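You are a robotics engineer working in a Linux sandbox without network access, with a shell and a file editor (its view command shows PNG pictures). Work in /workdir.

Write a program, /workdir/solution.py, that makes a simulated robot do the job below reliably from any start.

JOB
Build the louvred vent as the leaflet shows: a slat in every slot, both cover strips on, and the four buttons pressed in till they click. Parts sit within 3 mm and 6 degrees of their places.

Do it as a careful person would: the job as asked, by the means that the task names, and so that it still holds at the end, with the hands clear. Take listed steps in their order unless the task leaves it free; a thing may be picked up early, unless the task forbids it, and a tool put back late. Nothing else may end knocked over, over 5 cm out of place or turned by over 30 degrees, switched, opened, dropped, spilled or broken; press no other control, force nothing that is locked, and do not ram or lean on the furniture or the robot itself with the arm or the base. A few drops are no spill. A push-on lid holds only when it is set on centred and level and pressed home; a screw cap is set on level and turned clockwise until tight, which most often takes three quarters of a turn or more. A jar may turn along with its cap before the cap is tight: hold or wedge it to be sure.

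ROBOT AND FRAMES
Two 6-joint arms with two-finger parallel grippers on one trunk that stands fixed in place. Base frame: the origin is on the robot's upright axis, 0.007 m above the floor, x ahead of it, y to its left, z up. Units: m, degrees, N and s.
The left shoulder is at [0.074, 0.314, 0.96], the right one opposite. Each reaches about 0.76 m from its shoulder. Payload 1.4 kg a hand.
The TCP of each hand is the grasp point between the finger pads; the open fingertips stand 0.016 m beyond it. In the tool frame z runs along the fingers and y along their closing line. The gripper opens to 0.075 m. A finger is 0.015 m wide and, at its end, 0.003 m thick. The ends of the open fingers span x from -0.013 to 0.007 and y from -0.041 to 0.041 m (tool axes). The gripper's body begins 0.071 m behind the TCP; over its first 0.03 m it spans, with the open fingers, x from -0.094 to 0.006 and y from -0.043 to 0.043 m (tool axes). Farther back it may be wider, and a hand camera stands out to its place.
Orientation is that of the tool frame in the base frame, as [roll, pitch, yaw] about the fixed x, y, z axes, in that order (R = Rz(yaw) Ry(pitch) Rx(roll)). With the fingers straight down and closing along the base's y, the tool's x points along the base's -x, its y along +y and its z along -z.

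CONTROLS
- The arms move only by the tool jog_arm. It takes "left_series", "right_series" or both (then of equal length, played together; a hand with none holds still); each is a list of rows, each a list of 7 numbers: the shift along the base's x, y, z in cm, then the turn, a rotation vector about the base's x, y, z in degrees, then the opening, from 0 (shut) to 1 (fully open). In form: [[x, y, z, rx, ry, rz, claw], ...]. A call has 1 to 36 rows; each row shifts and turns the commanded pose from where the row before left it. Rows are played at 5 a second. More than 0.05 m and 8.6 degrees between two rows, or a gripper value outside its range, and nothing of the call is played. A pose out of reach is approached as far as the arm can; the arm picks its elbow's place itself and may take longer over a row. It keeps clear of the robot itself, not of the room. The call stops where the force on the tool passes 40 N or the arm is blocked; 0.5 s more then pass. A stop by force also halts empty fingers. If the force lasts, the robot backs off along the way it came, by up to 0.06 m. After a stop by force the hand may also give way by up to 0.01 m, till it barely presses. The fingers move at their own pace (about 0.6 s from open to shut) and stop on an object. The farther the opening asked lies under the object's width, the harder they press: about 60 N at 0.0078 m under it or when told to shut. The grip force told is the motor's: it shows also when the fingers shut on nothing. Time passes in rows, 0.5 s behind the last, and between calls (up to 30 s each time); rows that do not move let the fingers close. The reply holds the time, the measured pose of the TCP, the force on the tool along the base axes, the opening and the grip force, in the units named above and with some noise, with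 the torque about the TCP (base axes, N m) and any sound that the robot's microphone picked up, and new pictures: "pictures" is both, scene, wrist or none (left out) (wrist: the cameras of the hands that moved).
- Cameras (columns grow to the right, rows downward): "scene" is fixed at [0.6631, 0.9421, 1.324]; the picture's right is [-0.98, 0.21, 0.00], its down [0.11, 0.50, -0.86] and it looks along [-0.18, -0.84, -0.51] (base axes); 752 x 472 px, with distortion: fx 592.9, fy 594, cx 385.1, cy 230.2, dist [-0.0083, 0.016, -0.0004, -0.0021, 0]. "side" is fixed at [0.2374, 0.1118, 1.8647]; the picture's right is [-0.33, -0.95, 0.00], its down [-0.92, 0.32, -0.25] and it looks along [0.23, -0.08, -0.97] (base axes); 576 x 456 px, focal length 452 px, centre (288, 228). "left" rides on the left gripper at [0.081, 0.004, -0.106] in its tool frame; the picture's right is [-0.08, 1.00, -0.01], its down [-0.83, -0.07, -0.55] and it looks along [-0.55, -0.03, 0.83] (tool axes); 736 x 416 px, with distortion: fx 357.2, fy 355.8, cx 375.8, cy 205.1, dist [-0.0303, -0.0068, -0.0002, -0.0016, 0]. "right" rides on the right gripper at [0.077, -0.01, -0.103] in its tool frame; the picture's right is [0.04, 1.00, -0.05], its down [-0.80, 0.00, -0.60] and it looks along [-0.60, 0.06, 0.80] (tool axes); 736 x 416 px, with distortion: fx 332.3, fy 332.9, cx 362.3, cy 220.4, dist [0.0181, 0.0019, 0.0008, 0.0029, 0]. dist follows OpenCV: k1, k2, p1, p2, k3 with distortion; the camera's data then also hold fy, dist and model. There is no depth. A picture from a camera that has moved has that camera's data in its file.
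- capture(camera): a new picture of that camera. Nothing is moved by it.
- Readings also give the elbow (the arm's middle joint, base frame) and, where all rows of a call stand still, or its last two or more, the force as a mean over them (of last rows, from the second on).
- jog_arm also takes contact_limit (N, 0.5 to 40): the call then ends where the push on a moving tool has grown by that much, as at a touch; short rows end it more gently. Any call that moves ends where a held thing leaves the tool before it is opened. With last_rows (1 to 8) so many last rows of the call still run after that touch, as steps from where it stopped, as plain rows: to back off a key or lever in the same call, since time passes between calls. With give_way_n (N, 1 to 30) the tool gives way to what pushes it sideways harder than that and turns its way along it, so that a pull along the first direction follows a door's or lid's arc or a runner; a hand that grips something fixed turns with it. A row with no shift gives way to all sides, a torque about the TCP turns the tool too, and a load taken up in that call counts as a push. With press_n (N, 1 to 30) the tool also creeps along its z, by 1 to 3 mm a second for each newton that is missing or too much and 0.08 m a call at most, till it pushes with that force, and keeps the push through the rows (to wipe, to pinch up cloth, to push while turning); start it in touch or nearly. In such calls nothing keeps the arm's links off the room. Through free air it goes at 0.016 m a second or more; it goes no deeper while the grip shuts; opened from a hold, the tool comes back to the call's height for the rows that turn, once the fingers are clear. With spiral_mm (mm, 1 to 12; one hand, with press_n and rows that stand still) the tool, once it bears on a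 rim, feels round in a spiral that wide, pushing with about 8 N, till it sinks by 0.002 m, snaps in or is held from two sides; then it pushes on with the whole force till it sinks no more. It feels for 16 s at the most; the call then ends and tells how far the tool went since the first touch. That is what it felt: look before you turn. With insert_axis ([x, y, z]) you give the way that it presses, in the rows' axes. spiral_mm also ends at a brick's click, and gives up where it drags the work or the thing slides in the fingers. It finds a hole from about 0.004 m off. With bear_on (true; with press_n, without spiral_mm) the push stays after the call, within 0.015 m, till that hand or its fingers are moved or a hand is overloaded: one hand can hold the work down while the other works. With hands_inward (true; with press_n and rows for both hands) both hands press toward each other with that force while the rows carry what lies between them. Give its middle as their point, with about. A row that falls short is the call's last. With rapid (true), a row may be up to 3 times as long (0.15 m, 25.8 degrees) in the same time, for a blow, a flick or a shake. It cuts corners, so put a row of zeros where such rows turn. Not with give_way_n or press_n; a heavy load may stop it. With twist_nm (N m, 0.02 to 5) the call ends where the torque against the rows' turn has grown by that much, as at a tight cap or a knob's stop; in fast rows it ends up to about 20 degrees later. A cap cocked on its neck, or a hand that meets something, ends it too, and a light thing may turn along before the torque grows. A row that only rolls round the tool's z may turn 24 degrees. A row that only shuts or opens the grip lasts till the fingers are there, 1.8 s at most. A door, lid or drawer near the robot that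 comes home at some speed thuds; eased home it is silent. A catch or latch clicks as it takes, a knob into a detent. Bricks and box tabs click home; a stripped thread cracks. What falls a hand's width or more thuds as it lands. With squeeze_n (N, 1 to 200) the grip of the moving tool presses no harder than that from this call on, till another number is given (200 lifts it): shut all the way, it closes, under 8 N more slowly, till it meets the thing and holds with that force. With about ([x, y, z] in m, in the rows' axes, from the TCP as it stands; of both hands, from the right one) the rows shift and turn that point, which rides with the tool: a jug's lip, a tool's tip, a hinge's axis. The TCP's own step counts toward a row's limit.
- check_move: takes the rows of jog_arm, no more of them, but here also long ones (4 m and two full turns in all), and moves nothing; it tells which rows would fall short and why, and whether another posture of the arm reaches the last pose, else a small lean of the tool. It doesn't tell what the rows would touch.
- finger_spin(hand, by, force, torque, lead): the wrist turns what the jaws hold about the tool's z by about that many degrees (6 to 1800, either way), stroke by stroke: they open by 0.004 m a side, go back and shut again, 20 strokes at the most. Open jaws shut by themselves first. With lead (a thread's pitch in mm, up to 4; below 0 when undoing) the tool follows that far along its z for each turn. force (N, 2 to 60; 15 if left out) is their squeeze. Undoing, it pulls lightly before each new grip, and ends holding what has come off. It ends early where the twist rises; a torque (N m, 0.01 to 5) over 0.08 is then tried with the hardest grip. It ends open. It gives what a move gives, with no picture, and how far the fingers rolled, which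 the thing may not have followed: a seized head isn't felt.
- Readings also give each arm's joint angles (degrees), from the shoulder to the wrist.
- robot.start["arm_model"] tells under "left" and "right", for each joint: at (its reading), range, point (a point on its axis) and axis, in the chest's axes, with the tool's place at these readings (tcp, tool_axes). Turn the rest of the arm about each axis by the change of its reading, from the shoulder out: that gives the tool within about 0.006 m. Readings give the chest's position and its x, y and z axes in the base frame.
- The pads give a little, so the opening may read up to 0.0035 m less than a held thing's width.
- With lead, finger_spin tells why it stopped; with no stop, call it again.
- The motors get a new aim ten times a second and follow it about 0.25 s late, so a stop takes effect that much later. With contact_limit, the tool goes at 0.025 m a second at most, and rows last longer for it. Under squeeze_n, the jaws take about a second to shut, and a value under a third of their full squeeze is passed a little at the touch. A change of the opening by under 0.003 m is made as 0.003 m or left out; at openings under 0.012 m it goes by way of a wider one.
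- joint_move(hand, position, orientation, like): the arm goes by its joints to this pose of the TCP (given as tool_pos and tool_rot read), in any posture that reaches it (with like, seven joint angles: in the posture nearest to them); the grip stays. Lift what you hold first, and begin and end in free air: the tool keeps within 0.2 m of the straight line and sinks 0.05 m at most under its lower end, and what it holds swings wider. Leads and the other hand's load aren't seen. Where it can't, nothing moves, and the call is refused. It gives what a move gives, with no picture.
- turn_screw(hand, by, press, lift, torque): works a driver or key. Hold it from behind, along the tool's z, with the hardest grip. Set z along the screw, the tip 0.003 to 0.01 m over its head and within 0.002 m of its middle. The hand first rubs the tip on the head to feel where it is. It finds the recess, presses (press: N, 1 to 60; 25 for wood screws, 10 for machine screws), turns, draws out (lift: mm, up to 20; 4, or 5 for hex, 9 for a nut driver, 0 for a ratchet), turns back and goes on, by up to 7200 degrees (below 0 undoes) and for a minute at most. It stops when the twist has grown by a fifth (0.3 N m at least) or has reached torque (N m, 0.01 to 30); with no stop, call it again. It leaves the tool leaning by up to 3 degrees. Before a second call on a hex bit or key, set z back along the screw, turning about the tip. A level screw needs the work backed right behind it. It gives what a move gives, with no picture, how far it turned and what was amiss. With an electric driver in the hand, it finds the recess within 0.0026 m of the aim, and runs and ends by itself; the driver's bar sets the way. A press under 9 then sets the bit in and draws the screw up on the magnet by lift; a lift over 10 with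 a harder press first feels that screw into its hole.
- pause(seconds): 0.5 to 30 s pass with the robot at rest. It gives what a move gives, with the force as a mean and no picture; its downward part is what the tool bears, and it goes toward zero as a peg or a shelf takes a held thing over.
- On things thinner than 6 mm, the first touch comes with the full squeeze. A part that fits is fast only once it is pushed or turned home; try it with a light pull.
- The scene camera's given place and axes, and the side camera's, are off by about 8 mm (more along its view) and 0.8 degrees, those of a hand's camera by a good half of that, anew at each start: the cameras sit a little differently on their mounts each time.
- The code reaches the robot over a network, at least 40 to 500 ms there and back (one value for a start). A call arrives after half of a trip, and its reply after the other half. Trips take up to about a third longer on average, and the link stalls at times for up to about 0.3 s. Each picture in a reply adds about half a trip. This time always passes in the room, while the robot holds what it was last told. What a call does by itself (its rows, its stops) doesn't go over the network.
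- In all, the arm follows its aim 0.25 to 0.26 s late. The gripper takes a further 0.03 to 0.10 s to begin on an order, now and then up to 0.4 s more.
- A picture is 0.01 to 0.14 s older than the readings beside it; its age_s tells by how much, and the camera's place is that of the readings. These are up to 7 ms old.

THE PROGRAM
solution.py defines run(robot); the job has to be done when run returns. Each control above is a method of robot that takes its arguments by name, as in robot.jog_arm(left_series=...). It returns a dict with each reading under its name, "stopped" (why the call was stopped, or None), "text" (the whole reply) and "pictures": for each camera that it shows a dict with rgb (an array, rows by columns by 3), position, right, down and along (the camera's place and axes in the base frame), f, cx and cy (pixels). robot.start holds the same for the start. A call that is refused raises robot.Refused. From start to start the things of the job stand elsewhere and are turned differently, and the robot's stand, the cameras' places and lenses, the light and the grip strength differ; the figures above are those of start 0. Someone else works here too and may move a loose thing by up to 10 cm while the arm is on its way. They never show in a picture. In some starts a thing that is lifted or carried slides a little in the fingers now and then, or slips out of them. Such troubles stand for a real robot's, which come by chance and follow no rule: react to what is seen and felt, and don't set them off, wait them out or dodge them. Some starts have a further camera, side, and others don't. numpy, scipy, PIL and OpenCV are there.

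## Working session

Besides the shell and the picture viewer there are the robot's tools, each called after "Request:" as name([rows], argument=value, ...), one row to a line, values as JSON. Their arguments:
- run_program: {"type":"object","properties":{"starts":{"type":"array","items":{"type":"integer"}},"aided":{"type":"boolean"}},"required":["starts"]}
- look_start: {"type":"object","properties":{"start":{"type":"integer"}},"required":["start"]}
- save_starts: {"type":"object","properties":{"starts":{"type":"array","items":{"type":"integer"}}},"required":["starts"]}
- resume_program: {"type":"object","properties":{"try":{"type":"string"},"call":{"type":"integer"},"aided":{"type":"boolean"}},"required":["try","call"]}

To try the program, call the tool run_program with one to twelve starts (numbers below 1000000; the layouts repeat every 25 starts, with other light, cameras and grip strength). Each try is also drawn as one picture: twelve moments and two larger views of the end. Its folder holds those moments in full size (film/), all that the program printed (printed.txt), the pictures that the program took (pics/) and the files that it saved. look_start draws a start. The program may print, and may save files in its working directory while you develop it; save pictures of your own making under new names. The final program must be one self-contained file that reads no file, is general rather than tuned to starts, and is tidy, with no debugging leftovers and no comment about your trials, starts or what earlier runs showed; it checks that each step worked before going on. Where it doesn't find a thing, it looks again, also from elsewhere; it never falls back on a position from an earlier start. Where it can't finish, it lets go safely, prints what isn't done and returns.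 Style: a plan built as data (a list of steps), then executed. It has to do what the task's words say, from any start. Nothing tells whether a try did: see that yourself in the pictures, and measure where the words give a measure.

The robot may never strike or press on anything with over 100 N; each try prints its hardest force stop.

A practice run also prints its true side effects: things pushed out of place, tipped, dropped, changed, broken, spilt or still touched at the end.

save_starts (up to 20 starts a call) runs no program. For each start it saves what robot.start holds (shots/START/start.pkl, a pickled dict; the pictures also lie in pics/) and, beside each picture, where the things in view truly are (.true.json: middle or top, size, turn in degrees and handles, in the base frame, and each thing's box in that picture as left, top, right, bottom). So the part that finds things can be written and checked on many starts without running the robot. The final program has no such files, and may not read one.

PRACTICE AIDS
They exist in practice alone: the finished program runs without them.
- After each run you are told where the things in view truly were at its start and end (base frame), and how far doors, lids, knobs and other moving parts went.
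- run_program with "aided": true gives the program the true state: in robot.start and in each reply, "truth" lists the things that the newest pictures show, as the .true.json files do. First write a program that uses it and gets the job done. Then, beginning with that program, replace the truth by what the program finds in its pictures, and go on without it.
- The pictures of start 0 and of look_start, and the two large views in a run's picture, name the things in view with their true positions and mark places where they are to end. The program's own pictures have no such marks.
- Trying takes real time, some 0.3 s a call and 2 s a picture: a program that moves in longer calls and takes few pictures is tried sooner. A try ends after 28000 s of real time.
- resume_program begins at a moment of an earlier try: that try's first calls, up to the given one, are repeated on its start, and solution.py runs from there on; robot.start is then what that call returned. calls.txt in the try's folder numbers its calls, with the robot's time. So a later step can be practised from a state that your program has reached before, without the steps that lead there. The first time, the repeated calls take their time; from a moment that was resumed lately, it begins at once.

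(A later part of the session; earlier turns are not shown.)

```bash
cd /workdir && cat dev/src/e_arm.py dev/src/f_hands.py dev/src/g_cell.py
```

```text
# ---------------------------------------------------------------- arms

JOINTS = [0, 1, 3, 4, 5, 6]
FULL_GAP = 0.075
SLACK = np.array([0.15, 0.42, 0.3, 0.3, 0.22, 0.22]) * DEG     # how far friction holds a joint back
STIFFNESS = np.array([80.0, 80.0, 80.0, 10.0, 10.0, 10.0])     # N m per radian
PLAY = 0.16 * DEG
DOWN = np.diag([-1.0, 1.0, -1.0])


def pointing(yaw=0.0, pitch=0.0):
    """The tool pointing down, then pitched forward and turned left (degrees)."""
    return rot(Z * yaw * DEG) @ rot(-Y * pitch * DEG) @ DOWN


class Arm:
    """One arm's kinematics in the base frame, its readings, and what it was last told."""

    def __init__(self, name, start):
        self.name, self.side = name, 1 if name == "left" else -1
        model = start["arm_model"][name]
        chest = pose(start["chest position"], squared(start["chest axes"]))
        self.rest = np.radians(model["at"])[JOINTS]
        self.limits = np.radians(model["range"])[JOINTS].T
        self.limits[0, 2] = 20 * DEG     # a straighter elbow follows its aim poorly
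        self.points = carry(chest, np.array(model["point"])[JOINTS])
        self.axes = unit(np.array(model["axis"])[JOINTS]) @ chest[:3, :3].T
        self.rest_tool = chest @ pose(model["tcp"], squared(model["tool_axes"]))
        self.joints, self.play = self.rest, np.zeros(6)
        self.read(start)
        self.aim, self.trim = self.joints.copy(), np.zeros(6)
        self.claw = min(1.0, self.gap / FULL_GAP)

    def read(self, reply):
        turn = Rotation.from_euler("xyz", reply[self.name + "_tool_rot"], degrees=True).as_matrix()
        self.reading = pose(reply[self.name + "_tool_pos"], turn)
        joints = self.solve(self.reading, np.radians(reply[self.name + "_joint angles"])[JOINTS], (-9, 9))[0]
        self.play = np.clip(self.play + (joints - self.joints) / PLAY, -1, 1)
        self.joints = joints
        self.gap = reply[self.name + "_finger_gap"]

    def chain(self, joints):
        """The tool's pose, and a point and the direction of each joint's axis."""
        turn, shift, points, axes = np.eye(3), np.zeros(3), [], []
        for point, axis, angle in zip(self.points, self.axes, joints - self.rest):
            points.append(turn @ point + shift)
            axes.append(turn @ axis)
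            turn = turn @ rot(axis * angle)
            shift = points[-1] - turn @ point
        return pose(shift, turn) @ self.rest_tool, np.array(points), np.array(axes)

    def forward(self, joints):
        return self.chain(joints)[0]

    def jacobian(self, joints):
        tool, points, axes = self.chain(joints)
        return tool, np.c_[np.cross(axes, tool[:3, 3] - points), axes].T

    def weights(self, joints):
        """Roughly the torque that the arm's weight puts on each joint."""
        tool, points, axes = self.chain(joints)
        places = np.array([(points[1] + points[2]) / 2, (points[2] + points[3]) / 2, points[3], points[4],
                           points[5], carry(tool, [-0.04, 0, -0.1])])
        borne = np.array([1.2, 1.2, 0.45, 0.4, 0.4, 0.6]) * (np.array([1, 2, 2, 3, 4, 5]) >= np.arange(6)[:, None])
        levers = borne @ places - borne.sum(axis=1)[:, None] * points
        return 9.81 * np.sum(np.cross(levers, -Z) * axes, axis=1)

    def solve(self, tool, joints, limits):
        """The joints within the limits that come nearest to a pose, and by how much they miss it."""
        scale = np.array([1, 1, 1, 0.2, 0.2, 0.2])
        for _ in range(30):
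            here, jacobian = self.jacobian(joints)
            error = offset(tool, here) * scale
            if np.linalg.norm(error) < 1e-5:
                break
            jacobian = jacobian * scale[:, None]
            for _ in range(2):
                step = np.linalg.solve(jacobian.T @ jacobian + 1e-5 * np.eye(6), jacobian.T @ error)
                jacobian = jacobian * np.where(step < 0, joints > limits[0], joints < limits[1])
            before, joints = joints, np.clip(joints + step * min(1, 0.5 / (np.abs(step).max() + 1e-12)), *limits)
            if np.abs(joints - before).max() < 1e-4 and np.linalg.norm(error) > 1e-3:
                break
        return joints, np.linalg.norm(error)

    def posture_toward(self, point):
        """A relaxed posture from which to solve for poses near a point."""
        reach = point - self.points[0]
        return np.array([np.arctan2(reach[1], reach[0]), 45 * DEG, 70 * DEG, 45 * DEG, 90 * DEG, 0])

    def aim_for(self, joints, before):
        """Where to aim, coming from before, for friction to leave the arm at these joints."""
        return joints + self.trim + SLACK * np.tanh((joints - before) / (0.12 * DEG))

    def rows_to(self, joints, pace):
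        """Rows that lead the aim to these joints, starting and ending gently."""
        joints = np.clip(joints, self.limits[0] - [0, 0, 5 * DEG, 0, 0, 0], self.limits[1])
        marks = [self.forward(self.aim + (joints - self.aim) * s) for s in np.linspace(0, 1, 7)]
        moves = np.array([offset(b, a) for a, b in zip(marks, marks[1:])])
        need = 6 * max(np.linalg.norm(moves[:, :3], axis=1).max() / (0.04 * pace),
                       np.linalg.norm(moves[:, 3:], axis=1).max() / (7.5 * DEG * pace))
        count = int(np.ceil(need + 1e-9))
        shares = np.ones(count) if count < 3 else np.r_[0.35, 0.7, np.ones(count - 2), 0.65, 0.3]
        marks = [self.forward(self.aim + (joints - self.aim) * s) for s in np.r_[0, np.cumsum(shares) / shares.sum()]]
        self.aim = joints
        return [np.r_[offset(b, a) * np.repeat([100, 1 / DEG], 3), self.claw].tolist()
                for a, b in zip(marks, marks[1:])]

    def still(self, count=1):
        return [[0.0] * 6 + [self.claw]] * count


# ---------------------------------------------------------------- calibration
# A hand's errors, in rows of six: joint offsets, sag per N m, backlash, and its camera's twist about the TCP.

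TWIST_UNITS = np.repeat([MM, DEG], 3)
USUAL_ERRORS = np.array([[0, 0, 0, 1.3, 0, 0], [0, 0.04, 0.01, 0.35, 0.35, 0],
                         [-0.16, -0.05, -0.02, -0.02, -0.08, -0.06], [0, 0, 0, 0, 0, 0]]) * DEG
ERROR_RANGES = np.vstack([np.array([[1.2, 1, 1, 2.5, 2, 4], [0.001, 0.04, 0.03, 0.3, 0.3, 0.001],
                                    [0.07, 0.07, 0.07, 0.1, 0.1, 0.1]]) * DEG,
                          np.repeat([0.6, 0.4], 3) * TWIST_UNITS])
JIG_RANGES = np.array([300, 300, 100, 0.6, 0.6, 30]) * TWIST_UNITS
UNMODELLED = spread(0.45, 0.12)


class Hand(Arm):
    """An arm with its camera, the errors of its readings, and the part it holds."""

    def __init__(self, name, start):
        super().__init__(name, start)
        self.errors = USUAL_ERRORS.copy()
        self.palette = Palette()
        self.mount = self.find_mount(start["pictures"][name])
        self.part, self.grip, self.width = None, None, 0.0
        self.adrift = True

    def find_mount(self, picture):
        """Where the camera sits on the tool, from the fingertips' outline in its picture."""
        told = inv(self.reading) @ camera_pose(picture)
        view = View(picture, self.palette, told, spread(4, 0.4), [Body(FINGER_ROOTS, inv(told))])
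        best_fit([view], gripper(np.eye(4), self.gap, FINGERTIPS)[:2], (20, 10, 4), tries=5)
        return view.place

    def loads(self, joints, play):
        return np.array([np.ones(6), self.weights(joints), play])

    def error_at(self, joints, play):
        return np.sum(self.errors[:3] * self.loads(joints, play), axis=0)

    def camera_on_tool(self):
        return nudge(np.eye(4), self.errors[3]) @ self.mount


class Calibration:
    """The jig's place and both hands' errors, fitted to all that the cameras have seen."""

    def __init__(self, hands):
        self.hands = hands
        self.jig = np.eye(4)
        self.sightings = []
        self.firmness = 1 / np.r_[JIG_RANGES, np.tile(ERROR_RANGES.ravel(), len(hands))] ** 2
        self.covariance = np.diag(1 / self.firmness)

    def knows(self, hand):
        return any(sighting[0] is hand for sighting in self.sightings)

    def tool(self, hand, joints=None):
        """Where the tool truly is, in the jig's axes."""
        joints = hand.joints if joints is None else joints
        return inv(self.jig) @ hand.forward(joints + hand.error_at(joints, hand.play))

    def joints_for(self, hand, tool, margin, near=None):
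        """The readings, a margin inside their limits, that bring the tool nearest to a pose; and its miss."""
        goal = self.jig @ tool
        joints = hand.posture_toward(goal[:3, 3]) if near is None else near
        for _ in range(2):
            error = hand.error_at(joints, hand.play)
            limits = hand.limits + [np.maximum(error + margin, 0), np.minimum(error - margin, 0)]
            true, miss = hand.solve(goal, joints + error, limits)
            joints = true - error
            if miss > 0.01:
                break
        return joints, miss

    def camera(self, hand, joints, loads):
        """The camera's pose in the jig's axes, and how it moves with each unknown."""
        tool, points, axes = hand.chain(joints + np.sum(hand.errors[:3] * loads, axis=0))
        camera = tool @ hand.camera_on_tool()

        def swing(origin, turn):
            return np.block([[turn, -cross_matrix(camera[:3, 3] - origin) @ turn], [np.zeros((3, 3)), turn]])

        by_joint = np.c_[np.cross(axes, camera[:3, 3] - points), axes].T
        rates = np.zeros((6, len(self.firmness)))
        first = 6 + 24 * self.hands.index(hand)
        rates[:, :6] = -swing(self.jig[:3, 3], np.eye(3))
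        rates[:, first:first + 24] = np.hstack([by_joint * load for load in loads] + [swing(tool[:3, 3], tool[:3, :3])])
        return inv(self.jig) @ camera, np.kron(np.eye(2), self.jig[:3, :3].T) @ rates

    def expect(self, hand):
        """Where the hand's camera should be now, and the covariance of that."""
        camera, rates = self.camera(hand, hand.joints, hand.loads(hand.joints, hand.play))
        return camera, rates @ self.covariance @ rates.T + UNMODELLED

    def add(self, hand, seen, covariance):
        if not self.sightings:
            self.jig = self.expect(hand)[0] @ inv(seen)
        self.sightings.append((hand, hand.joints, hand.loads(hand.joints, hand.play), seen,
                               np.linalg.inv(covariance + UNMODELLED)))
        for trust in (1e3, 100, 20) if len(self.sightings) < 20 else (60, 20):
            self.refit(trust)

    def refit(self, trust):
        tilt = np.cross(Z, self.jig[:3, 2])
        strain = np.r_[0, 0, 0, tilt, np.ravel([hand.errors - USUAL_ERRORS for hand in self.hands])]
        normal, pull = np.diag(self.firmness), -self.firmness * strain
        for hand, joints, loads, seen, weight in self.sightings:
            camera, rates = self.camera(hand, joints, loads)
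            error = offset(seen, camera)
            weight = weight / (1 + error @ weight @ error / trust)
            normal += rates.T @ weight @ rates
            pull += rates.T @ weight @ error
        self.covariance = np.linalg.inv(normal)
        step = self.covariance @ pull
        self.jig = nudge(self.jig, step[:6])
        for hand, change in zip(self.hands, step[6:].reshape(-1, 4, 6)):
            hand.errors += change


# ---------------------------------------------------------------- the work cell

class Setback(Exception):
    """A step did not work out; it may be tried again."""


class Part(Body):
    """A loose part. Its place may be unknown; its seat is where it was seen fitted."""

    def __init__(self, kind, place, known=True):
        super().__init__(kind.shape, place)
        self.kind, self.known, self.seat = kind, known, None


def between_pads(grip):
    """A held part's pose on the tool once the pads have centred and squared it."""
    normal = grip[:3, np.abs(grip[1, :3]).argmax()]
    normal = normal * np.sign(normal[1])
    touch = FINGERTIP * MM
    touch = touch - normal * ((touch - grip[:3, 3]) @ normal)
    return pose(touch * [1, 0, 1]) @ pose(rotation=rot(np.cross(normal, Y))) @ pose(-touch) @ grip


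class Cell:
    """The robot, the jig and the parts. All poses are true ones, in the jig's axes."""

    def __init__(self, robot):
        self.robot = robot
        self.hands = self.left, self.right = [Hand(name, robot.start) for name in ("left", "right")]
        self.calibration = Calibration(self.hands)
        self.fixtures = [Body(FRAME), Body(JIG)]
        self.parts = ([Part(SLATS, place) for place in RACK_PLACES]
                      + [Part(STRIPS, pose(STRIP_STORE), known=False) for _ in STRIP_PLACES]
                      + [Part(BUTTONS, place) for place in BLOCK_PLACES])
        self.clicks = 0

    def other(self, hand):
        return self.right if hand is self.left else self.left

    def tool(self, hand):
        return self.calibration.tool(hand)

    def shoulder(self, hand):
        return carry(inv(self.calibration.jig), hand.points[0])

    def joints_for(self, hand, tool, near=None):
        """The joints that come nearest to a pose."""
        joints, miss = self.calibration.joints_for(hand, tool, 0.5 * DEG, near)
        if miss > 0.025:
            raise Setback(f"a pose is out of the {hand.name} hand's reach")
        return joints

    def reaches(self, hand, *tools, margin=4 * DEG):
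        return all(self.calibration.joints_for(hand, tool, margin)[1] < 1e-4 for tool in tools)

    def filled(self, seat):
        return any(part.seat is seat for part in self.parts)

    def bodies(self, without=()):
        return self.fixtures + [part for part in self.parts if part.known and part not in without]

    def obstacles(self, hand, without=()):
        other = self.other(hand)
        return self.bodies((hand.part, *without)) + gripper(self.tool(other), other.gap) + [Body(BACKDROP)]

    def moving(self, hand, tool, gap=None):
        load = [Body(hand.part.shape, tool @ hand.grip)] if hand.part else []
        return gripper(tool, hand.gap if gap is None else gap) + load

    def has_room(self, tool, gap, part):
        """Whether the fingers fit there, with the part between them, and the palm keeps clear of everything."""
        *fingers, palm = gripper(tool, gap)
        return clearance(fingers, self.bodies([part])) > -0.002 and clearance([palm], self.bodies()) > 0.004

    # ------------------------------------------------------------ moving

    def take_in(self, reply):
        for hand in self.hands:
            hand.read(reply)
            if hand.part:
                hand.part.place = self.tool(hand) @ hand.grip
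        self.clicks += len(re.findall("heard:.*(snap|click)", reply["text"]))
        return reply

    def send(self, hand, rows):
        """Plays rows; raises if they were cut short or a held part has gone."""
        for first in range(0, len(rows), 36):
            series = {hand.name + "_series": rows[first:first + 36]}
            reply = self.take_in(self.robot.jog_arm(pictures="none", **series))
            if reply["stopped"] or "out of reach" in reply["text"]:
                hand.aim, hand.adrift = hand.joints, True
                self.take_in(self.robot.pause(seconds=0.5))
                self.check_grips()
                raise Setback(f"the {hand.name} hand was stopped: {reply['stopped']}")
            self.check_grips()

    def check_grips(self):
        for hand in self.hands:
            if hand.part and hand.gap < 0.3 * hand.width:
                part, hand.part, hand.aim = hand.part, None, hand.joints
                part.known, hand.adrift = self.other(hand).part is part, True
                raise Setback(f"a {part.kind.name} slipped out of the {hand.name} hand")

    def anchor(self, hand):
        """Gives the arm an absolute command, so that its aim is known exactly."""
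        aim, tool = hand.joints, hand.forward(hand.joints)
        self.take_in(self.robot.joint_move(
            hand=hand.name, position=tool[:3, 3].tolist(), like=np.degrees(np.insert(aim, 2, 0)).tolist(),
            orientation=Rotation.from_matrix(tool[:3, :3]).as_euler("xyz", degrees=True).tolist()))
        hand.aim, hand.adrift = aim, False

    def push_offset(self, hand, joints, force, point):
        """How far past its place each joint must be aimed for a point of the tool to push with this force."""
        tool, jacobian = hand.jacobian(joints)
        force = self.calibration.jig[:3, :3] @ force
        return jacobian.T @ np.r_[force, np.cross(tool[:3, :3] @ point, force)] / STIFFNESS

    def lead(self, hand, *stages, pace=0.15, rest=1):
        """Leads the tool through stages: a pose, or a pose, a force to push with and where on the tool."""
        aims, joints = [], hand.joints
        for stage in stages:
            tool, *push = stage if isinstance(stage, tuple) else (stage,)
            before, joints = joints, self.joints_for(hand, tool, joints)
            aims.append(hand.aim_for(joints, before) + (self.push_offset(hand, joints, *push) if push else 0))
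        self.send(hand, [row for aim in aims for row in hand.rows_to(aim, pace)] + hand.still(rest))

    def miss(self, hand, tool, points, scale):
        """The worst distance of these points of the tool from where they should be."""
        return np.linalg.norm((carry(self.tool(hand), points) - carry(tool, points)) * scale, axis=1).max()

    def settle(self, hand, tool, tolerance, points=((0, 0, 0),), scale=(1, 1, 1), tries=7):
        """Corrects the pose until the joints' friction leaves it close enough."""
        for attempt in range(tries):
            if self.miss(hand, tool, points, scale) < tolerance * (1 + 0.6 * attempt / tries):
                return
            short = self.joints_for(hand, tool, hand.joints) - hand.joints
            hand.trim = np.clip(hand.trim + 0.35 * short, -0.5 * DEG, 0.5 * DEG)
            self.lead(hand, tool)

    def relax(self, hand):
        """Takes all push off the tool."""
        self.send(hand, hand.rows_to(hand.joints, 0.5) + hand.still())

    def room_along(self, hand, route):
        """The least clearance on the way through these postures, less what is wanted away from its two ends."""
        obstacles, worst = self.obstacles(hand), 1.0
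        ends = [self.calibration.tool(hand, route[i]) for i in (0, -1)]
        rooms = [min(clearance(self.moving(hand, end), obstacles), 0.005) - 0.003 for end in ends]
        for a, b in zip(route, route[1:]):
            for share in np.linspace(0, 1, 3 + int(np.abs(b - a).max() / (3 * DEG)))[1:]:
                tool = self.calibration.tool(hand, a + (b - a) * share)
                wanted = min(room + 0.25 * np.linalg.norm((tool - end)[:3, 3]) for room, end in zip(rooms, ends))
                worst = min(worst, clearance(self.moving(hand, tool), obstacles) - min(wanted, 0.02))
        return worst

    def travel(self, hand, tool, gap=None):
        """Goes to a pose through free air, rising and drawing back on the way if need be."""
        goal, here = self.joints_for(hand, tool), self.tool(hand)
        routes = []
        for steps in ((0, 0), (0, 1), (1, 0), (1, 1), (0, 2), (2, 0), (2, 2), (1, 3), (3, 1), (3, 3), (4, 4)):
            route = [hand.joints, goal]
            for n, end in zip(steps, (here, tool)):
                back = unit((self.shoulder(hand) - end[:3, 3]) * [1, 1, 0])
                via = pose(Z * 0.04 * min(n, 3) + back * 0.012 * n * (n - 1)) @ end
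                route[-1:-1] = [self.calibration.joints_for(hand, via, 2 * DEG)[0]] if n else []
            routes.append((self.room_along(hand, route), route))
            if routes[-1][0] > 0:
                break
        room, route = max(routes, key=lambda entry: entry[0])
        if room < -0.015:
            raise Setback(f"the {hand.name} hand has no free way")
        if gap is not None:
            hand.claw = gap / FULL_GAP
        hand.trim = hand.trim / 2
        route[-1] = hand.aim_for(goal, route[-2])
        self.send(hand, [row for joints in route[1:] for row in hand.rows_to(joints, 0.8)] + hand.still())
        if hand.adrift and clearance(self.moving(hand, self.tool(hand)), self.obstacles(hand)) > 0.02:
            self.anchor(hand)

    def shift(self, hand, *vectors, pace=0.3):
        """Moves the tool along straight legs, as far as the arm reaches."""
        here, joints, rows = self.tool(hand), hand.joints, []
        for total in np.cumsum(vectors, axis=0):
            before, joints = joints, self.calibration.joints_for(hand, pose(total) @ here, 0.5 * DEG, joints)[0]
            rows += hand.rows_to(hand.aim_for(joints, before), pace)
        self.send(hand, rows)

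    def set_gap(self, hand, gap):
        hand.claw = min(1.0, gap / FULL_GAP)
        self.send(hand, hand.still(2))

    def grip(self, hand, part):
        """Shuts the fingers on a part and checks that it is between them."""
        grip, opened = inv(self.tool(hand)) @ part.place, hand.gap
        width = part.kind.size[np.abs(grip[1, :3]).argmax()]
        self.set_gap(hand, 0.0)
        if not width - 0.0045 < hand.gap < width + 0.002:
            self.set_gap(hand, opened)
            return False
        hand.part, hand.width, hand.grip = part, width, between_pads(inv(self.tool(hand)) @ part.place)
        return True

    def release(self, hand, spare):
        hand.part = None
        self.set_gap(hand, hand.width + spare)

    # ------------------------------------------------------------ seeing

    def view(self, hand):
        picture = self.robot.capture(camera=hand.name)["pictures"][hand.name]
        place, covariance = self.calibration.expect(hand)
        screens = [Body(body.shape, inv(place) @ body.place)
                   for each in self.hands for body in gripper(self.tool(each), each.gap)]
        view = View(picture, hand.palette, place, covariance, screens)
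        view.hand = hand
        return view

    def measure(self, views, part=None, doubt=None, tries=1):
        """Fits fresh views, and a part within its doubt; gives the share of the part's edges that was found."""
        if part:
            part.covariance = doubt
        unsure = max(np.trace(view.covariance[:3, :3]) for view in views) > (3 * MM) ** 2
        reaches = (28, 10, 6, 3) if unsure else (20, 10, 5, 3) if tries > 5 else (12, 6, 3)
        fit = best_fit(views, self.bodies(), reaches, 6 if unsure else tries, plenty=0.6)
        for view in views:
            counts, shares = np.array([fit.support(body, view) for body in self.fixtures]).T
            if counts.sum() > 250 and counts @ shares > 0.45 * counts.sum():
                self.calibration.add(view.hand, view.place, fit.uncertainty(view))
                view.palette.learn(view, [body for body in self.bodies() if fit.support(body, view)[1] > 0.2])
        if part:
            part.covariance = None
            for hand in self.hands:
                if hand.part is part:
                    hand.grip = inv(self.tool(hand)) @ part.place
            count, share = fit.support(part)
            return share * min(1.0, count / 12)

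    def look(self, hand):
        view = self.view(hand)
        self.measure([view])
        return view

    def sight(self, hands, part, doubt):
        """Looks for a part near where it should be, more widely if need be; tells whether it is there."""
        expected, best = part.place, (0.0, part.place)
        for scale, tries in ((1, 4), (3, 16)):
            part.place = expected
            share = self.measure([self.view(hand) for hand in hands], part, doubt * scale ** 2, tries)
            best = max(best, (share - 0.03 * (scale - 1), part.place), key=lambda entry: entry[0])
            if share > 0.45:
                break
        part.place = best[1] if best[0] > 0.3 else expected
        for hand in self.hands:
            if hand.part is part:
                hand.grip = inv(self.tool(hand)) @ part.place
        return best[0] > 0.3

    def vantage(self, hand, points, yaw, pitch, distance):
        """A free pose, near the wished one, from which the hand's camera sees these points."""
        middle, camera = np.mean(points, axis=0), hand.camera_on_tool()
        obstacles, best = self.obstacles(hand), (-1e9, None)
        changes = itertools.product((0, -20, 20, -40, 40, -65, 65), (0, -12, 12, -24, 24), (0, 0.04, 0.09, 0.15))
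        for cost, change in sorted((np.linalg.norm(np.divide(c, (50, 30, 0.08))), c) for c in changes):
            if -cost < best[0]:
                break
            turn = pointing(yaw + change[0], pitch + change[1])
            tool = pose(middle - turn @ (camera[:3, 3] + SIGHT * (distance + change[2])), turn)
            if not self.reaches(hand, tool) or clearance(self.moving(hand, tool, FULL_GAP), obstacles) < 0.025:
                continue
            eye = tool @ camera
            rays = np.asarray(points) - eye[:3, 3]
            local = rays @ eye[:3, :3]
            depth = cast(obstacles + gripper(tool, FULL_GAP), eye[:3, 3], unit(rays))[0]
            framed = np.all(np.abs(local[:, :2]) < local[:, 2:] * FIELD, axis=1)
            seen = framed & (depth > np.linalg.norm(rays, axis=1) - 4 * MM)
            best = max(best, (-cost - 6 * np.mean(~seen), tool), key=lambda entry: entry[0])
        if best[1] is None:
            raise Setback(f"the {hand.name} hand has no place to look from")
        return best[1]

    def watch(self, hand, points, yaw, pitch, distance):
        """Brings a free hand's camera to bear on some points; its yaw counts toward the other arm."""
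        self.travel(hand, self.vantage(hand, points, -yaw * hand.side, pitch, distance), gap=FULL_GAP)
```

```bash
cd /workdir && cat dev/src/h_survey.py dev/src/h_take.py dev/src/i_slats.py dev/src/j_strips.py dev/src/k_buttons.py dev/src/z_plan.py
```

```text
# ---------------------------------------------------------------- finding the jig

def go_by_readings(cell, hand, tool):
    joints, _ = hand.solve(tool, hand.posture_toward(tool[:3, 3]), hand.limits + [[3 * DEG], [-3 * DEG]])
    hand.claw = 0.0 if hand.part else 1.0
    cell.send(hand, hand.rows_to(joints, 0.8) + hand.still())
    if hand.adrift:
        cell.anchor(hand)


def park(cell, hand):
    """Draws a hand back, high and to its own side."""
    tool = pose((0.3, 0.4 * hand.side, 0.98), pointing(0, 8))
    if not cell.calibration.knows(hand):
        go_by_readings(cell, hand, tool)
    elif np.linalg.norm(hand.reading[:3, 3] - tool[:3, 3]) > 0.06:
        cell.travel(hand, inv(cell.calibration.jig) @ tool)


def sight_jig(cell, hand):
    """Finds the jig in an overview, knowing nothing of its place."""
    for x, y, yaw in ((0.37, 0.17, -10), (0.36, 0.08, 0), (0.35, 0.24, -25), (0.4, 0.0, -15)):
        go_by_readings(cell, hand, pose((x, y * hand.side, 0.97), pointing(yaw * hand.side, 5)))
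        view = cell.view(hand)
        view.screens = gripper(inv(hand.camera_on_tool()), hand.gap)
        view.place = told = cell.calibration.jig @ view.place
        view.covariance, found = spread(15, 3), []
        for guess in guess_jig(view):
            view.place = inv(guess) @ told
            fit = best_fit([view], cell.bodies(), (32, 24, 8, 4), 2)
            count, share = fit.support()
            found.append((share * min(1, count / 600), view.place, fit.uncertainty(view)))
        support, view.place, covariance = max(found, key=lambda entry: entry[0])
        if support > 0.5:
            cell.calibration.add(hand, view.place, covariance)
            hand.palette.learn(view, cell.bodies())
            return
    raise Setback(f"the {hand.name} camera doesn't show the jig")


def survey(cell):
    """Finds the jig with each hand, then looks at it from several sides to learn the arms' errors."""
    for hand in (cell.left, cell.right):
        park(cell, cell.other(hand))
        if not cell.calibration.knows(hand):
            sight_jig(cell, hand)
        for y, yaw, pitch, distance in ((0.12, 15, 10, 0.3), (0.03, 60, 20, 0.27), (0.02, 90, 30, 0.22),
                                        (0.24, -15, 15, 0.24), (0.15, 0, 30, 0.22)):
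            cell.watch(hand, [(0, y * hand.side, 0.05)], yaw, pitch, distance)
            cell.look(hand)


# ---------------------------------------------------------------- finding, taking and pressing parts

SEAT_TOLERANCE = 2.2 * MM


def sweep(cell, spot):
    """Views of a spot's surroundings from several sides, by the hand on that side."""
    hand = cell.left if spot[1] > 0.05 else cell.right
    marks = np.array(spot) + [(x, y, 0) for x in (-0.1, 0, 0.1) for y in (-0.05, 0.05)]
    park(cell, cell.other(hand))
    views = []
    for yaw, pitch, distance in ((0, 0, 0.3), (75, 10, 0.28), (-50, 10, 0.28)):
        cell.watch(hand, marks, yaw, pitch, distance)
        views.append(cell.look(hand))
        views[-1].covariance = spread(0.5, 0.1)
    return views


def recognise(cell, part, views):
    """Searches the views for a part; on success its place is known again."""
    found, last = [], part.place
    free = [(0.0, seat) for seat in part.kind.seats if not cell.filled(seat)]
    for score, place in guess_places(views, cell.bodies(), part.kind) + free[:1]:
        part.place, part.covariance = place, spread(6, 4)
        count, share = best_fit(views, cell.bodies() + [part], (20, 10, 5, 3), 3, plenty=0.6).support(part)
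        found.append((share * min(1, count / 60) + 0.05 * score, part.place))
        if found[-1][0] > 0.68:
            break
    merit, place = max(found, key=lambda entry: entry[0])
    part.known, part.covariance = merit > 0.45, None
    part.place = place if part.known else last


def find_lost(cell):
    """Looks for all parts whose places are unknown: where they were last, then all over the board."""
    lost, views = [part for part in cell.parts if not part.known], []
    if not lost:
        return
    last = np.clip(lost[0].place[:3, 3], (-0.08, -0.33, 0.02), (0.06, 0.33, 0.02))
    for spot in (last, (0, 0, 0.03), (-0.03, -0.24, 0.01), (-0.03, 0.24, 0.01), (-0.1, -0.1, 0), (-0.1, 0.1, 0)):
        views += sweep(cell, spot)
        for part in lost:
            if not part.known:
                recognise(cell, part, views)
        if all(part.known for part in lost):
            return
    raise Setback(f"a {next(part for part in lost if not part.known).kind.name} is not to be seen")


def next_loose(cell, kind, seat):
    """The part of this kind to fit next: the loose one nearest to the seat."""
    for hand in cell.hands:
        if hand.part and hand.part.kind is kind:
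            return hand.part
    find_lost(cell)
    loose = [part for part in cell.parts if part.kind is kind and part.seat is None]
    return min(loose, key=lambda part: np.linalg.norm((part.place - seat)[:3, 3]))


def take(cell, hand, part, grasp, gap, out=Z):
    """Looks at a part from close by, grips it and draws it out along one of its own axes."""
    if clearance(gripper(part.place @ grasp, FULL_GAP), gripper(cell.tool(cell.other(hand)), FULL_GAP), 0.1) < 0.1:
        park(cell, cell.other(hand))
    cell.travel(hand, part.place @ pose(out * 0.045) @ grasp, gap)
    if not cell.sight([hand], part, spread(1.5, 0.7)):
        part.known = False
        raise Setback(f"a {part.kind.name} is not where it was")
    tool, way = part.place @ grasp, part.place[:3, :3] @ out
    cell.lead(hand, pose(way * 0.025) @ tool, tool, pace=0.3)
    cell.settle(hand, tool, 1.6 * MM, tries=4)
    held = cell.grip(hand, part)
    cell.shift(hand, way * 0.025, Z * 0.025)
    if not held:
        raise Setback(f"the fingers missed the {part.kind.name}")


def check_seat(cell, hands, part, seat, doubt):
    """Looks whether a part that was let go lies in its seat; gives how far it is off."""
    part.place = seat
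    if not cell.sight(hands, part, doubt):
        part.known = False
        raise Setback(f"the {part.kind.name} is not in its place")
    return part.kind.apart(part.place, seat)


def press_on(cell, point, forces):
    """Pushes straight down on a point with shut fingertips, harder and harder, until something clicks."""
    for pitch, hand in itertools.product(range(10, 50, 4), cell.hands):
        reach = point - cell.shoulder(hand)
        turn = pointing(np.arctan2(reach[1], reach[0]) / DEG, pitch)
        tool = pose(point - turn @ FINGERTIP * MM, turn)
        if cell.reaches(hand, tool, pose(Z * 0.03) @ tool):
            break
    else:
        raise Setback("no hand reaches the place to press on")
    park(cell, cell.other(hand))
    cell.travel(hand, pose(Z * 0.03) @ tool, gap=0.0)
    cell.look(hand)
    cell.lead(hand, pose(Z * 0.003) @ tool)
    cell.settle(hand, pose(Z * 0.003) @ tool, 0.9 * MM, [FINGERTIP * MM], (1, 1, 0.4))
    clicked = push_down(cell, hand, tool, FINGERTIP * MM, forces)
    cell.shift(hand, Z * 0.04)
    cell.set_gap(hand, 0.04)
    return hand, clicked


def push_down(cell, hand, tool, point, forces):
    """Pushes down with one force after another until a click is heard, then eases off."""
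    heard = cell.clicks
    for force in forces:
        cell.lead(hand, (tool, -Z * force, point), pace=0.3, rest=3)
        if cell.clicks > heard:
            break
    cell.lead(hand, tool, pace=0.4)
    return cell.clicks > heard


def circling(radius):
    return [radius * np.array([np.cos(a), np.sin(a)]) for a in np.arange(7) * np.pi / 3]


# ---------------------------------------------------------------- slats
# A slat's own axes: x along it, y through its faces, z toward the edge by which it is held.

SLAT_CORNERS = np.array([(x, 0, z) for x in (-1, 1) for z in (-1, 1)]) * SLAT_SIZE / 2 * MM


def edge_grasp(lean, along, depth=16):
    """The tool's pose on a slat held by its faces at a long edge, leaning along it."""
    turn = pointing(0, lean)
    return pose((np.array([along, 0, SLAT_SIZE[2] / 2 - depth]) - turn @ FINGERTIP) * MM, turn)


def width_grasp(lean, along):
    """The tool's pose on a slat that lies flat and is held across its width."""
    turn = rot(-X * np.pi / 2) @ pointing(0, lean)
    return pose((np.array([along, -SLAT_SIZE[1] / 2, 0]) - turn @ FINGERTIP) * MM, turn)


def held_doubt(hand):
    """How a held part may have slid and turned between the pads."""
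    axes = hand.part.place[:3, :3] @ hand.grip[:3, :3].T
    return spread(np.array([2.5, 1.0, 2.5]), np.array([1.0, 2.5, 1.0]), axes)


def fetch_slat(cell, slat):
    """Lifts a slat: by its edge where it stands or leans, else across its width."""
    grasps = [(edge_grasp(lean, along, depth), 0.024, Z)
              for depth in (16, 10) for along in (-20, -45, 15) for lean in (22, 28, 34, 41, 12, 0)]
    grasps += [(width_grasp(lean, along), 0.056, Y) for along in (32, -48) for lean in (20, 28, 36, 44, 10, 0)]
    for (grasp, gap, out), hand, turn in itertools.product(grasps, cell.hands, HALF_TURNS):
        place = slat.place @ turn
        tool, hover = place @ grasp, place @ pose(out * 0.045) @ grasp
        if (place[:3, :3] @ out)[2] > 0.45 and cell.reaches(hand, tool, hover) and cell.has_room(tool, gap, slat):
            slat.place = place
            return take(cell, hand, slat, grasp, gap, out)
    raise Setback("no hand can take the slat as it lies")


def fits_slot(cell, grasp, slot, margin):
    """Whether the right hand can insert a slat that it holds so."""
    tip = carry(grasp, FINGERTIP * MM)
    return (abs(grasp[1, 1]) > 0.9 and grasp[2, 2] < 0 and abs(tip[0]) < 0.045 and tip[2] > -0.004
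            and cell.reaches(cell.right, *(slot @ pose(Z * up) @ grasp for up in (0.015, 0.065)), margin=margin))


def plan_meeting(cell, giver, slot):
    """The taker's grasp, the slat's place in the air, and the half turn from the giver's axes to the taker's."""
    taker = cell.other(giver)
    middle = carry(inv(cell.calibration.jig), (0.5, 0.0, 0.0)) * [1, 1, 0] + Z * 0.15
    for along, lean in itertools.product((-8, -25, 10, -38), (22, 27, 32, 37, 42)):
        grasp = edge_grasp(lean, along)
        if taker is cell.right and not fits_slot(cell, grasp, slot, 5 * DEG):
            continue
        turns = [turn for turn in HALF_TURNS
                 if clearance(gripper(turn @ grasp, 0.03), gripper(inv(giver.grip), giver.gap)) > 0.003]
        for back, yaw, roll, turn in itertools.product((0, 0.05), (0, 20, -20), (90, 65, 115), turns):
            place = pose(middle - X * back, rot(Z * yaw * DEG) @ rot(-X * taker.side * roll * DEG))
            held = place @ turn @ inv(giver.grip)
            if (cell.reaches(giver, held) and cell.reaches(taker, place @ grasp, place @ pose(Z * 0.07) @ grasp)
                    and clearance(gripper(held, FULL_GAP) + gripper(place @ grasp, FULL_GAP),
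                                  cell.bodies([giver.part])) > 0.02):
                return grasp, place, turn
    raise Setback("the hands cannot pass the slat")


def hand_over(cell, giver, slot):
    """The other hand takes the slat in the air, by a long edge."""
    taker, slat = cell.other(giver), giver.part
    grasp, meeting, turn = plan_meeting(cell, giver, slot)
    giver.grip, slat.place = giver.grip @ turn, slat.place @ turn
    waiting = meeting @ pose(Z * 0.07) @ grasp
    if clearance(gripper(waiting, FULL_GAP), cell.moving(giver, cell.tool(giver)), 0.05) < 0.05:
        park(cell, giver)
    cell.travel(taker, waiting, gap=0.06)
    cell.travel(giver, meeting @ inv(giver.grip))
    cell.lead(taker, slat.place @ pose(Z * 0.04) @ grasp, pace=0.4)
    if not cell.sight(cell.hands, slat, held_doubt(giver)):
        raise Setback(f"the slat in the {giver.name} hand was not made out")
    tool = slat.place @ grasp
    taker.claw = 0.03 / FULL_GAP
    cell.lead(taker, slat.place @ pose(Z * 0.025) @ grasp, tool, pace=0.3)
    cell.settle(taker, tool, 1.5 * MM, tries=3)
    if not cell.grip(taker, slat):
        cell.shift(taker, slat.place[:3, 2] * 0.05)
        raise Setback(f"the {taker.name} hand missed the slat")
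    cell.release(giver, 0.025)
    out = -cell.tool(giver)[:3, 2]
    out = unit(out - slat.place[:3, 0] * (out @ slat.place[:3, 0]))
    cell.shift(giver, out * 0.035, (Y * giver.side + Z * 0.4) * 0.06, pace=0.6)


def slat_stage(cell, slot, far_up, along, off_wall, tilt, push=(0, 0, 0)):
    """The right tool's pose with the slat's far lower corner so far (mm) from its home, and a push there."""
    corner = SLAT_CORNERS[2]
    place = slot @ pose(corner + np.array([along, off_wall, far_up]) * MM, rot(Y * tilt * DEG)) @ pose(-corner)
    return place @ inv(cell.right.grip), slot[:3, :3] @ push, carry(cell.right.grip, corner)


def insert_slat(cell, slot):
    """Dips the far corner into its slot, slides it against the slot's end, then swings the near end in."""
    hand, slat = cell.right, cell.right.part
    stop = 30 if slot is SLOT_PLACES[0] else 18     # at the first slot the end rail is in the fingers' way

    def stage(*numbers):
        return slat_stage(cell, slot, *numbers)

    cell.travel(hand, stage(62, -2.3, 14, 3)[0])
    marks = np.r_[carry(slat.place, SLAT_CORNERS), carry(slot, SLAT_CORNERS[[1, 3]] + [0, 0.02, 0.01])]
    cell.watch(cell.left, marks, 70, 18, 0.22)
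    if not cell.sight(cell.hands, slat, held_doubt(hand)):
        raise Setback("the slat in the right hand was not made out")
    if not fits_slot(cell, inv(hand.grip), slot, 0.0):
        raise Setback("the slat has slid in the fingers")
    hover = stage(50.5, -2.3, 5.2, 3)
    cell.lead(hand, hover)
    cell.settle(hand, hover[0], 1.1 * MM, carry(hand.grip, SLAT_CORNERS[[0, 2]]), (1, 0.7, 0.5))
    cell.lead(hand, stage(43, -2.3, -0.6, 3), stage(41, 1.5, -0.8, 3, (1.2, 0, 0)),
              stage(35, 1.0, -0.8, 1.5, (1.2, 0, 0)), stage(stop, 0.5, -0.3, 0.3), pace=0.08)
    for sway in (1, -1, 1, -1, None):
        heights = carry(inv(slot) @ slat.place, SLAT_CORNERS[[0, 2]])[:, 2] / MM + SLAT_SIZE[2] / 2
        if heights.max() < stop + 4.5:
            break
        if sway is None:
            cell.shift(hand, -SLOT_DOWN * 0.012, Z * 0.015)
            raise Setback("the slat did not enter its slot")
        cell.lead(hand, stage(heights[1] - 2, 0, 0, 0, (1.5 * sway, 0.5 * sway, -1.5)), stage(stop, 0, 0, 0), pace=0.08)
    cell.relax(hand)
    cell.release(hand, 0.008)
    cell.shift(hand, -SLOT_DOWN * 0.025, Z * 0.03)


def fit_slat(cell, slot):
    slat = next_loose(cell, SLATS, slot)
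    hands, doubt = cell.hands, spread(np.array([0.5, 0.4, 6]), np.array([0.7, 1, 0.2]), slot[:3, :3])
    if SLATS.apart(slat.place, slot) > 12 * MM:
        if not (cell.left.part or cell.right.part):
            fetch_slat(cell, slat)
        if cell.right.part and not fits_slot(cell, inv(cell.right.grip), slot, 0.0):
            hand_over(cell, cell.right, slot)
        if cell.left.part:
            hand_over(cell, cell.left, slot)
        insert_slat(cell, slot)
    else:
        ends = carry(slat.place, [(x, 0, 0.02 * np.sign(slat.place[2, 2])) for x in (-0.04, 0.04)])
        hands = [press_on(cell, ends[ends[:, 2].argmax()], (2, 5))[0]]
    if check_seat(cell, hands, slat, slot, doubt) > SEAT_TOLERANCE:
        raise Setback("the slat is not home")
    slat.seat = slat.place = slot


# ---------------------------------------------------------------- cover strips
# A strip's own axes: x across it, y along it, z up through its holes.

PIN_HOLES = np.array([(0, y, -STRIP_SIZE[2] / 2) for y in (-PIN_Y, PIN_Y)]) * MM
STRIP_GAP = 0.043


def flat_grasp(lean, along):
    """The tool's pose on a strip held across its width, leaning along it."""
    turn = pointing(90, lean)
    return pose((np.array([0, along, -STRIP_SIZE[2] / 2]) - turn @ FINGERTIP) * MM, turn)


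def strip_stage(seat, tilt, up, aside=(0, 0)):
    """A strip's pose with its holes so far (mm) over the frame and its far edge raised by tilt."""
    pivot = Z * STRIP_SIZE[2] / 2 * MM
    return pose(seat[:3, 3] - pivot + np.r_[aside, up] * MM, rot(-Y * tilt * DEG) @ seat[:3, :3]) @ pose(pivot)


def lowest_stage(tilt):
    """How high the holes still are (mm) when the lower edge of a tilted strip meets the frame."""
    return STRIP_SIZE[0] / 2 * np.sin(tilt * DEG) + 0.5


def laying(cell, hand, strip, grasp, seat, margin):
    """The least tilt, and the seat's way round, with which the hand can lay a strip held so; or None."""
    for tilt, turned in itertools.product((0, 7, 12, 16, 20, 24, 28, 32, 36), (seat, seat @ HALF_TURNS[3])):
        tools = [strip_stage(turned, tilt, up) @ grasp for up in (lowest_stage(tilt), 26)]
        if cell.reaches(hand, *tools, margin=margin) and cell.has_room(tools[0], 0.038, strip):
            return tilt, turned


def taking(cell, hand, strip, grasp):
    """The strip's place, turned so that the hand can take it with this grasp; or None."""
    for place in (strip.place @ turn for turn in HALF_TURNS):
        tool = place @ grasp
        if place[2, 2] > 0.5 and cell.reaches(hand, tool, pose(Z * 0.045) @ tool) and cell.has_room(tool, STRIP_GAP, strip):
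            return place


def fetch_strip(cell, strip, seat):
    """Lifts a strip with the hand and the grasp that can lay it flattest."""
    choices = []
    for hand, along, lean in itertools.product(cell.hands, (-35, -65, -90, -110), (20, 27, 33, 39)):
        grasp = flat_grasp(lean, along)
        place = taking(cell, hand, strip, grasp)
        way = None if place is None else laying(cell, hand, strip, grasp, seat, 5 * DEG)
        if way:
            choices.append((way[0] - 0.12 * along + 0.05 * lean, hand, grasp, place))
    if not choices:
        raise Setback("no hand can bring the strip to its place")
    _, hand, grasp, strip.place = min(choices, key=lambda entry: entry[0])
    take(cell, hand, strip, grasp, STRIP_GAP)


def lay_strip(cell, hand, seat):
    """Lowers the held strip over its pins, feeling round for them if it lands on their tips."""
    strip, other = hand.part, cell.other(hand)

    def stage(up, aside=(0, 0), push=0.0):
        return strip_stage(turned, tilt, up, aside) @ inv(hand.grip), -Z * push, hand.grip[:3, 3]

    def way():
        found = laying(cell, hand, strip, inv(hand.grip), seat, 3 * DEG)
        if not found:
            raise Setback("the strip has slid in the fingers")
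        return found

    park(cell, other)
    tilt, turned = way()
    cell.travel(hand, stage(24)[0])
    marks = carry(seat, [(0, y * other.side, z) for y in (0.02, 0.055, 0.09, 0.13) for z in (0.006, 0.03)])
    cell.watch(other, marks, 45, 15, 0.2)
    if not cell.sight(cell.hands, strip, held_doubt(hand)):
        raise Setback("the strip in the hand was not made out")
    tilt, turned = way()
    low = lowest_stage(tilt)
    cell.lead(hand, stage(13))
    cell.settle(hand, stage(13)[0], 1.0 * MM, carry(hand.grip, PIN_HOLES), (1, 1, 0.4))
    cell.lead(hand, stage(8), stage(low, push=0.7), pace=0.08)
    for radius in (1.5, 2.5, 3.5, None):
        if carry(strip.place, PIN_HOLES)[:, 2].max() / MM - FRAME_TOP < max(low + 1.5, 5):
            break
        if radius is None:
            cell.shift(hand, Z * 0.02)
            raise Setback("the strip did not go over its pins")
        cell.lead(hand, *(stage(low, aside, 0.5) for aside in circling(radius)), stage(low, push=0.7), pace=0.08)
    cell.relax(hand)
    cell.release(hand, 0.01)
    cell.shift(hand, Z * 0.015, Z * 0.03)


def fit_strip(cell, seat):
    strip, hands = next_loose(cell, STRIPS, seat), cell.hands
    held = cell.left.part or cell.right.part
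    if held or np.linalg.norm((strip.place - seat)[:2, 3]) > 2 * MM or STRIPS.apart(strip.place, seat) > 8 * MM:
        if not held:
            fetch_strip(cell, strip, seat)
        lay_strip(cell, cell.left if cell.left.part else cell.right, seat)
    else:
        for y in (-0.035, 0.035):
            hands = [press_on(cell, carry(seat, (0, y, 0.005)), (3, 6))[0]]
    if check_seat(cell, hands, strip, seat, spread(1.5, np.array([0.7, 2, 0.7]))) > SEAT_TOLERANCE:
        raise Setback("the strip is not home")
    strip.seat = strip.place = seat


# ---------------------------------------------------------------- buttons
# A button's own axes: z up along its stem, from the underside of its head.

GRIPPED_PUSHES = (3, 8, 12, 16)     # beyond these the pads slide on the head
FINGERTIP_PUSHES = (3, 9, 15, 19, 23, 26, 29)
BUTTON_GAP = 0.03


def head_grasp(pitch):
    """The tool's pose on a button's head, the fingertips just clear of what the head rests on."""
    turn = pointing(0, pitch)
    return pose((np.array([-1.5, 0, 2.5]) - turn @ FINGERTIP) * MM, turn)


def facing(cell, hand, button, place, grasp, margin):
    """A button's place, turned about its stem so that the hand can hold it there; None if it can't."""
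    reach = place[:3, 3] - cell.shoulder(hand)
    heading = np.arctan2(reach[1], reach[0]) - np.arctan2(place[1, 0], place[0, 0])
    for turn in (0, -12, 12, -25, 25, -40, 40):
        turned = place @ pose(rotation=rot(Z * (heading + turn * DEG)))
        tool = turned @ grasp
        if cell.reaches(hand, tool, pose(Z * 0.04) @ tool, margin=margin) and cell.has_room(tool, BUTTON_GAP, button):
            return turned


def fetch_button(cell, button, hole):
    """Lifts a button with the steepest grasp in which one hand also reaches the hole; False if none does."""
    for pitch, hand in itertools.product((12, 18, 24, 29, 33, 37, 40, 43, 46, 48), cell.hands):
        grasp = head_grasp(pitch)
        if facing(cell, hand, button, hole, grasp, 5 * DEG) is not None:
            place = facing(cell, hand, button, button.place, grasp, 4 * DEG)
            if place is not None:
                button.place = place
                take(cell, hand, button, grasp, BUTTON_GAP)
                return True
    return False


def enter_button(cell, hand, hole):
    """Lowers the held button's stem into a hole, feeling round for it if it lands on the rim."""
    button = hand.part

    def stage(up, aside=(0, 0), push=0.0):
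        return pose(np.r_[aside, up] * MM) @ turned @ inv(hand.grip), -Z * push, hand.grip[:3, 3]

    turned = facing(cell, hand, button, hole, inv(hand.grip), 2 * DEG)
    if turned is None:
        raise Setback("the button has slid in the fingers")
    park(cell, cell.other(hand))
    cell.travel(hand, stage(30)[0])
    if not cell.sight([hand], button, held_doubt(hand) / 2):
        raise Setback("the button in the hand was not made out")
    hover = stage(BUTTON_STEM + 3)
    cell.lead(hand, hover)
    cell.settle(hand, hover[0], 1.0 * MM, carry(hand.grip, [-Z * BUTTON_STEM * MM]), (1, 1, 0.4))
    cell.lead(hand, stage(17), stage(10, push=0.7), pace=0.08)
    for radius in (1.5, 3.0, 4.0, None):
        if button.place[2, 3] - hole[2, 3] < 14 * MM:
            return stage(0)[0]
        if radius is None:
            cell.shift(hand, Z * 0.025)
            raise Setback("the button did not enter its hole")
        cell.lead(hand, *(stage(14, aside, 0.5) for aside in circling(radius)), stage(10, push=0.7), pace=0.08)


def set_button(cell, hole, pushes):
    """Puts the held button into a hole, pushes on it and lets go; tells whether it clicked."""
    hand = cell.left if cell.left.part else cell.right
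    button = hand.part
    tool = enter_button(cell, hand, hole)
    clicked = bool(pushes) and push_down(cell, hand, tool, hand.grip[:3, 3], pushes)
    cell.relax(hand)
    cell.release(hand, 0.012)
    cell.shift(hand, Z * 0.015, Z * 0.03)
    check_seat(cell, [hand], button, hole, spread(np.array([0.3, 0.3, 2.5]), 0.1))
    return clicked


def fit_button(cell, seat):
    button = next_loose(cell, BUTTONS, seat)
    held, clicked = cell.left.part or cell.right.part, False
    if held or np.linalg.norm((button.place - seat)[:2, 3]) > 2 * MM or BUTTONS.apart(button.place, seat) > 12 * MM:
        if not held and not fetch_button(cell, button, seat):
            relay = next(hole for hole in BUTTON_PLACES[2:] if not cell.filled(hole))
            if not fetch_button(cell, button, relay):
                raise Setback("no hand can take the button as it lies")
            set_button(cell, relay, ())
            if not fetch_button(cell, button, seat):
                raise Setback("no hand can bring the button to its place")
        clicked = set_button(cell, seat, GRIPPED_PUSHES)
    if not clicked:
        hand, clicked = press_on(cell, seat[:3, 3] + Z * (BUTTON_TOP + 2) * MM, FINGERTIP_PUSHES)
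        check_seat(cell, [hand], button, seat, spread(np.array([0.3, 0.3, 2.5]), 0.1))
    if not clicked:
        raise Setback("the button did not click")
    button.seat = button.place = seat


# ---------------------------------------------------------------- the plan

def clear_hands(cell):
    for hand in cell.hands:
        park(cell, hand)


Step = collections.namedtuple("Step", "name action seat")

PLAN = [
    Step("find the jig", survey, None),
    Step("find the strips", find_lost, None),
    *(Step(f"slat {k}", fit_slat, seat) for k, seat in enumerate(SLOT_PLACES, 1)),
    *(Step(f"cover strip {k}", fit_strip, seat) for k, seat in enumerate(STRIP_PLACES, 1)),
    *(Step(f"button {k}", fit_button, seat) for k, seat in enumerate(BUTTON_PLACES, 1)),
    Step("clear the hands", clear_hands, None),
]
TRIES = 4


def carry_out(cell, plan):
    """Works on the first step that isn't done, again and again; gives the steps that are left."""
    done, tries = set(), collections.Counter()
    while True:
        left = [step for step in plan if not (step.name in done if step.seat is None else cell.filled(step.seat))]
        if not left or tries[left[0].name] == TRIES:
            return left
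        name, action, seat = left[0]
        tries[name] += 1
        try:
            action(cell) if seat is None else action(cell, seat)
            done.add(name)
        except (Setback, cell.robot.Refused) as trouble:
            print(f"{name}: {trouble}")


def run(robot):
    left = carry_out(Cell(robot), PLAN)
    print("Not done: " + ", ".join(step.name for step in left) if left else "The vent is built.")
```

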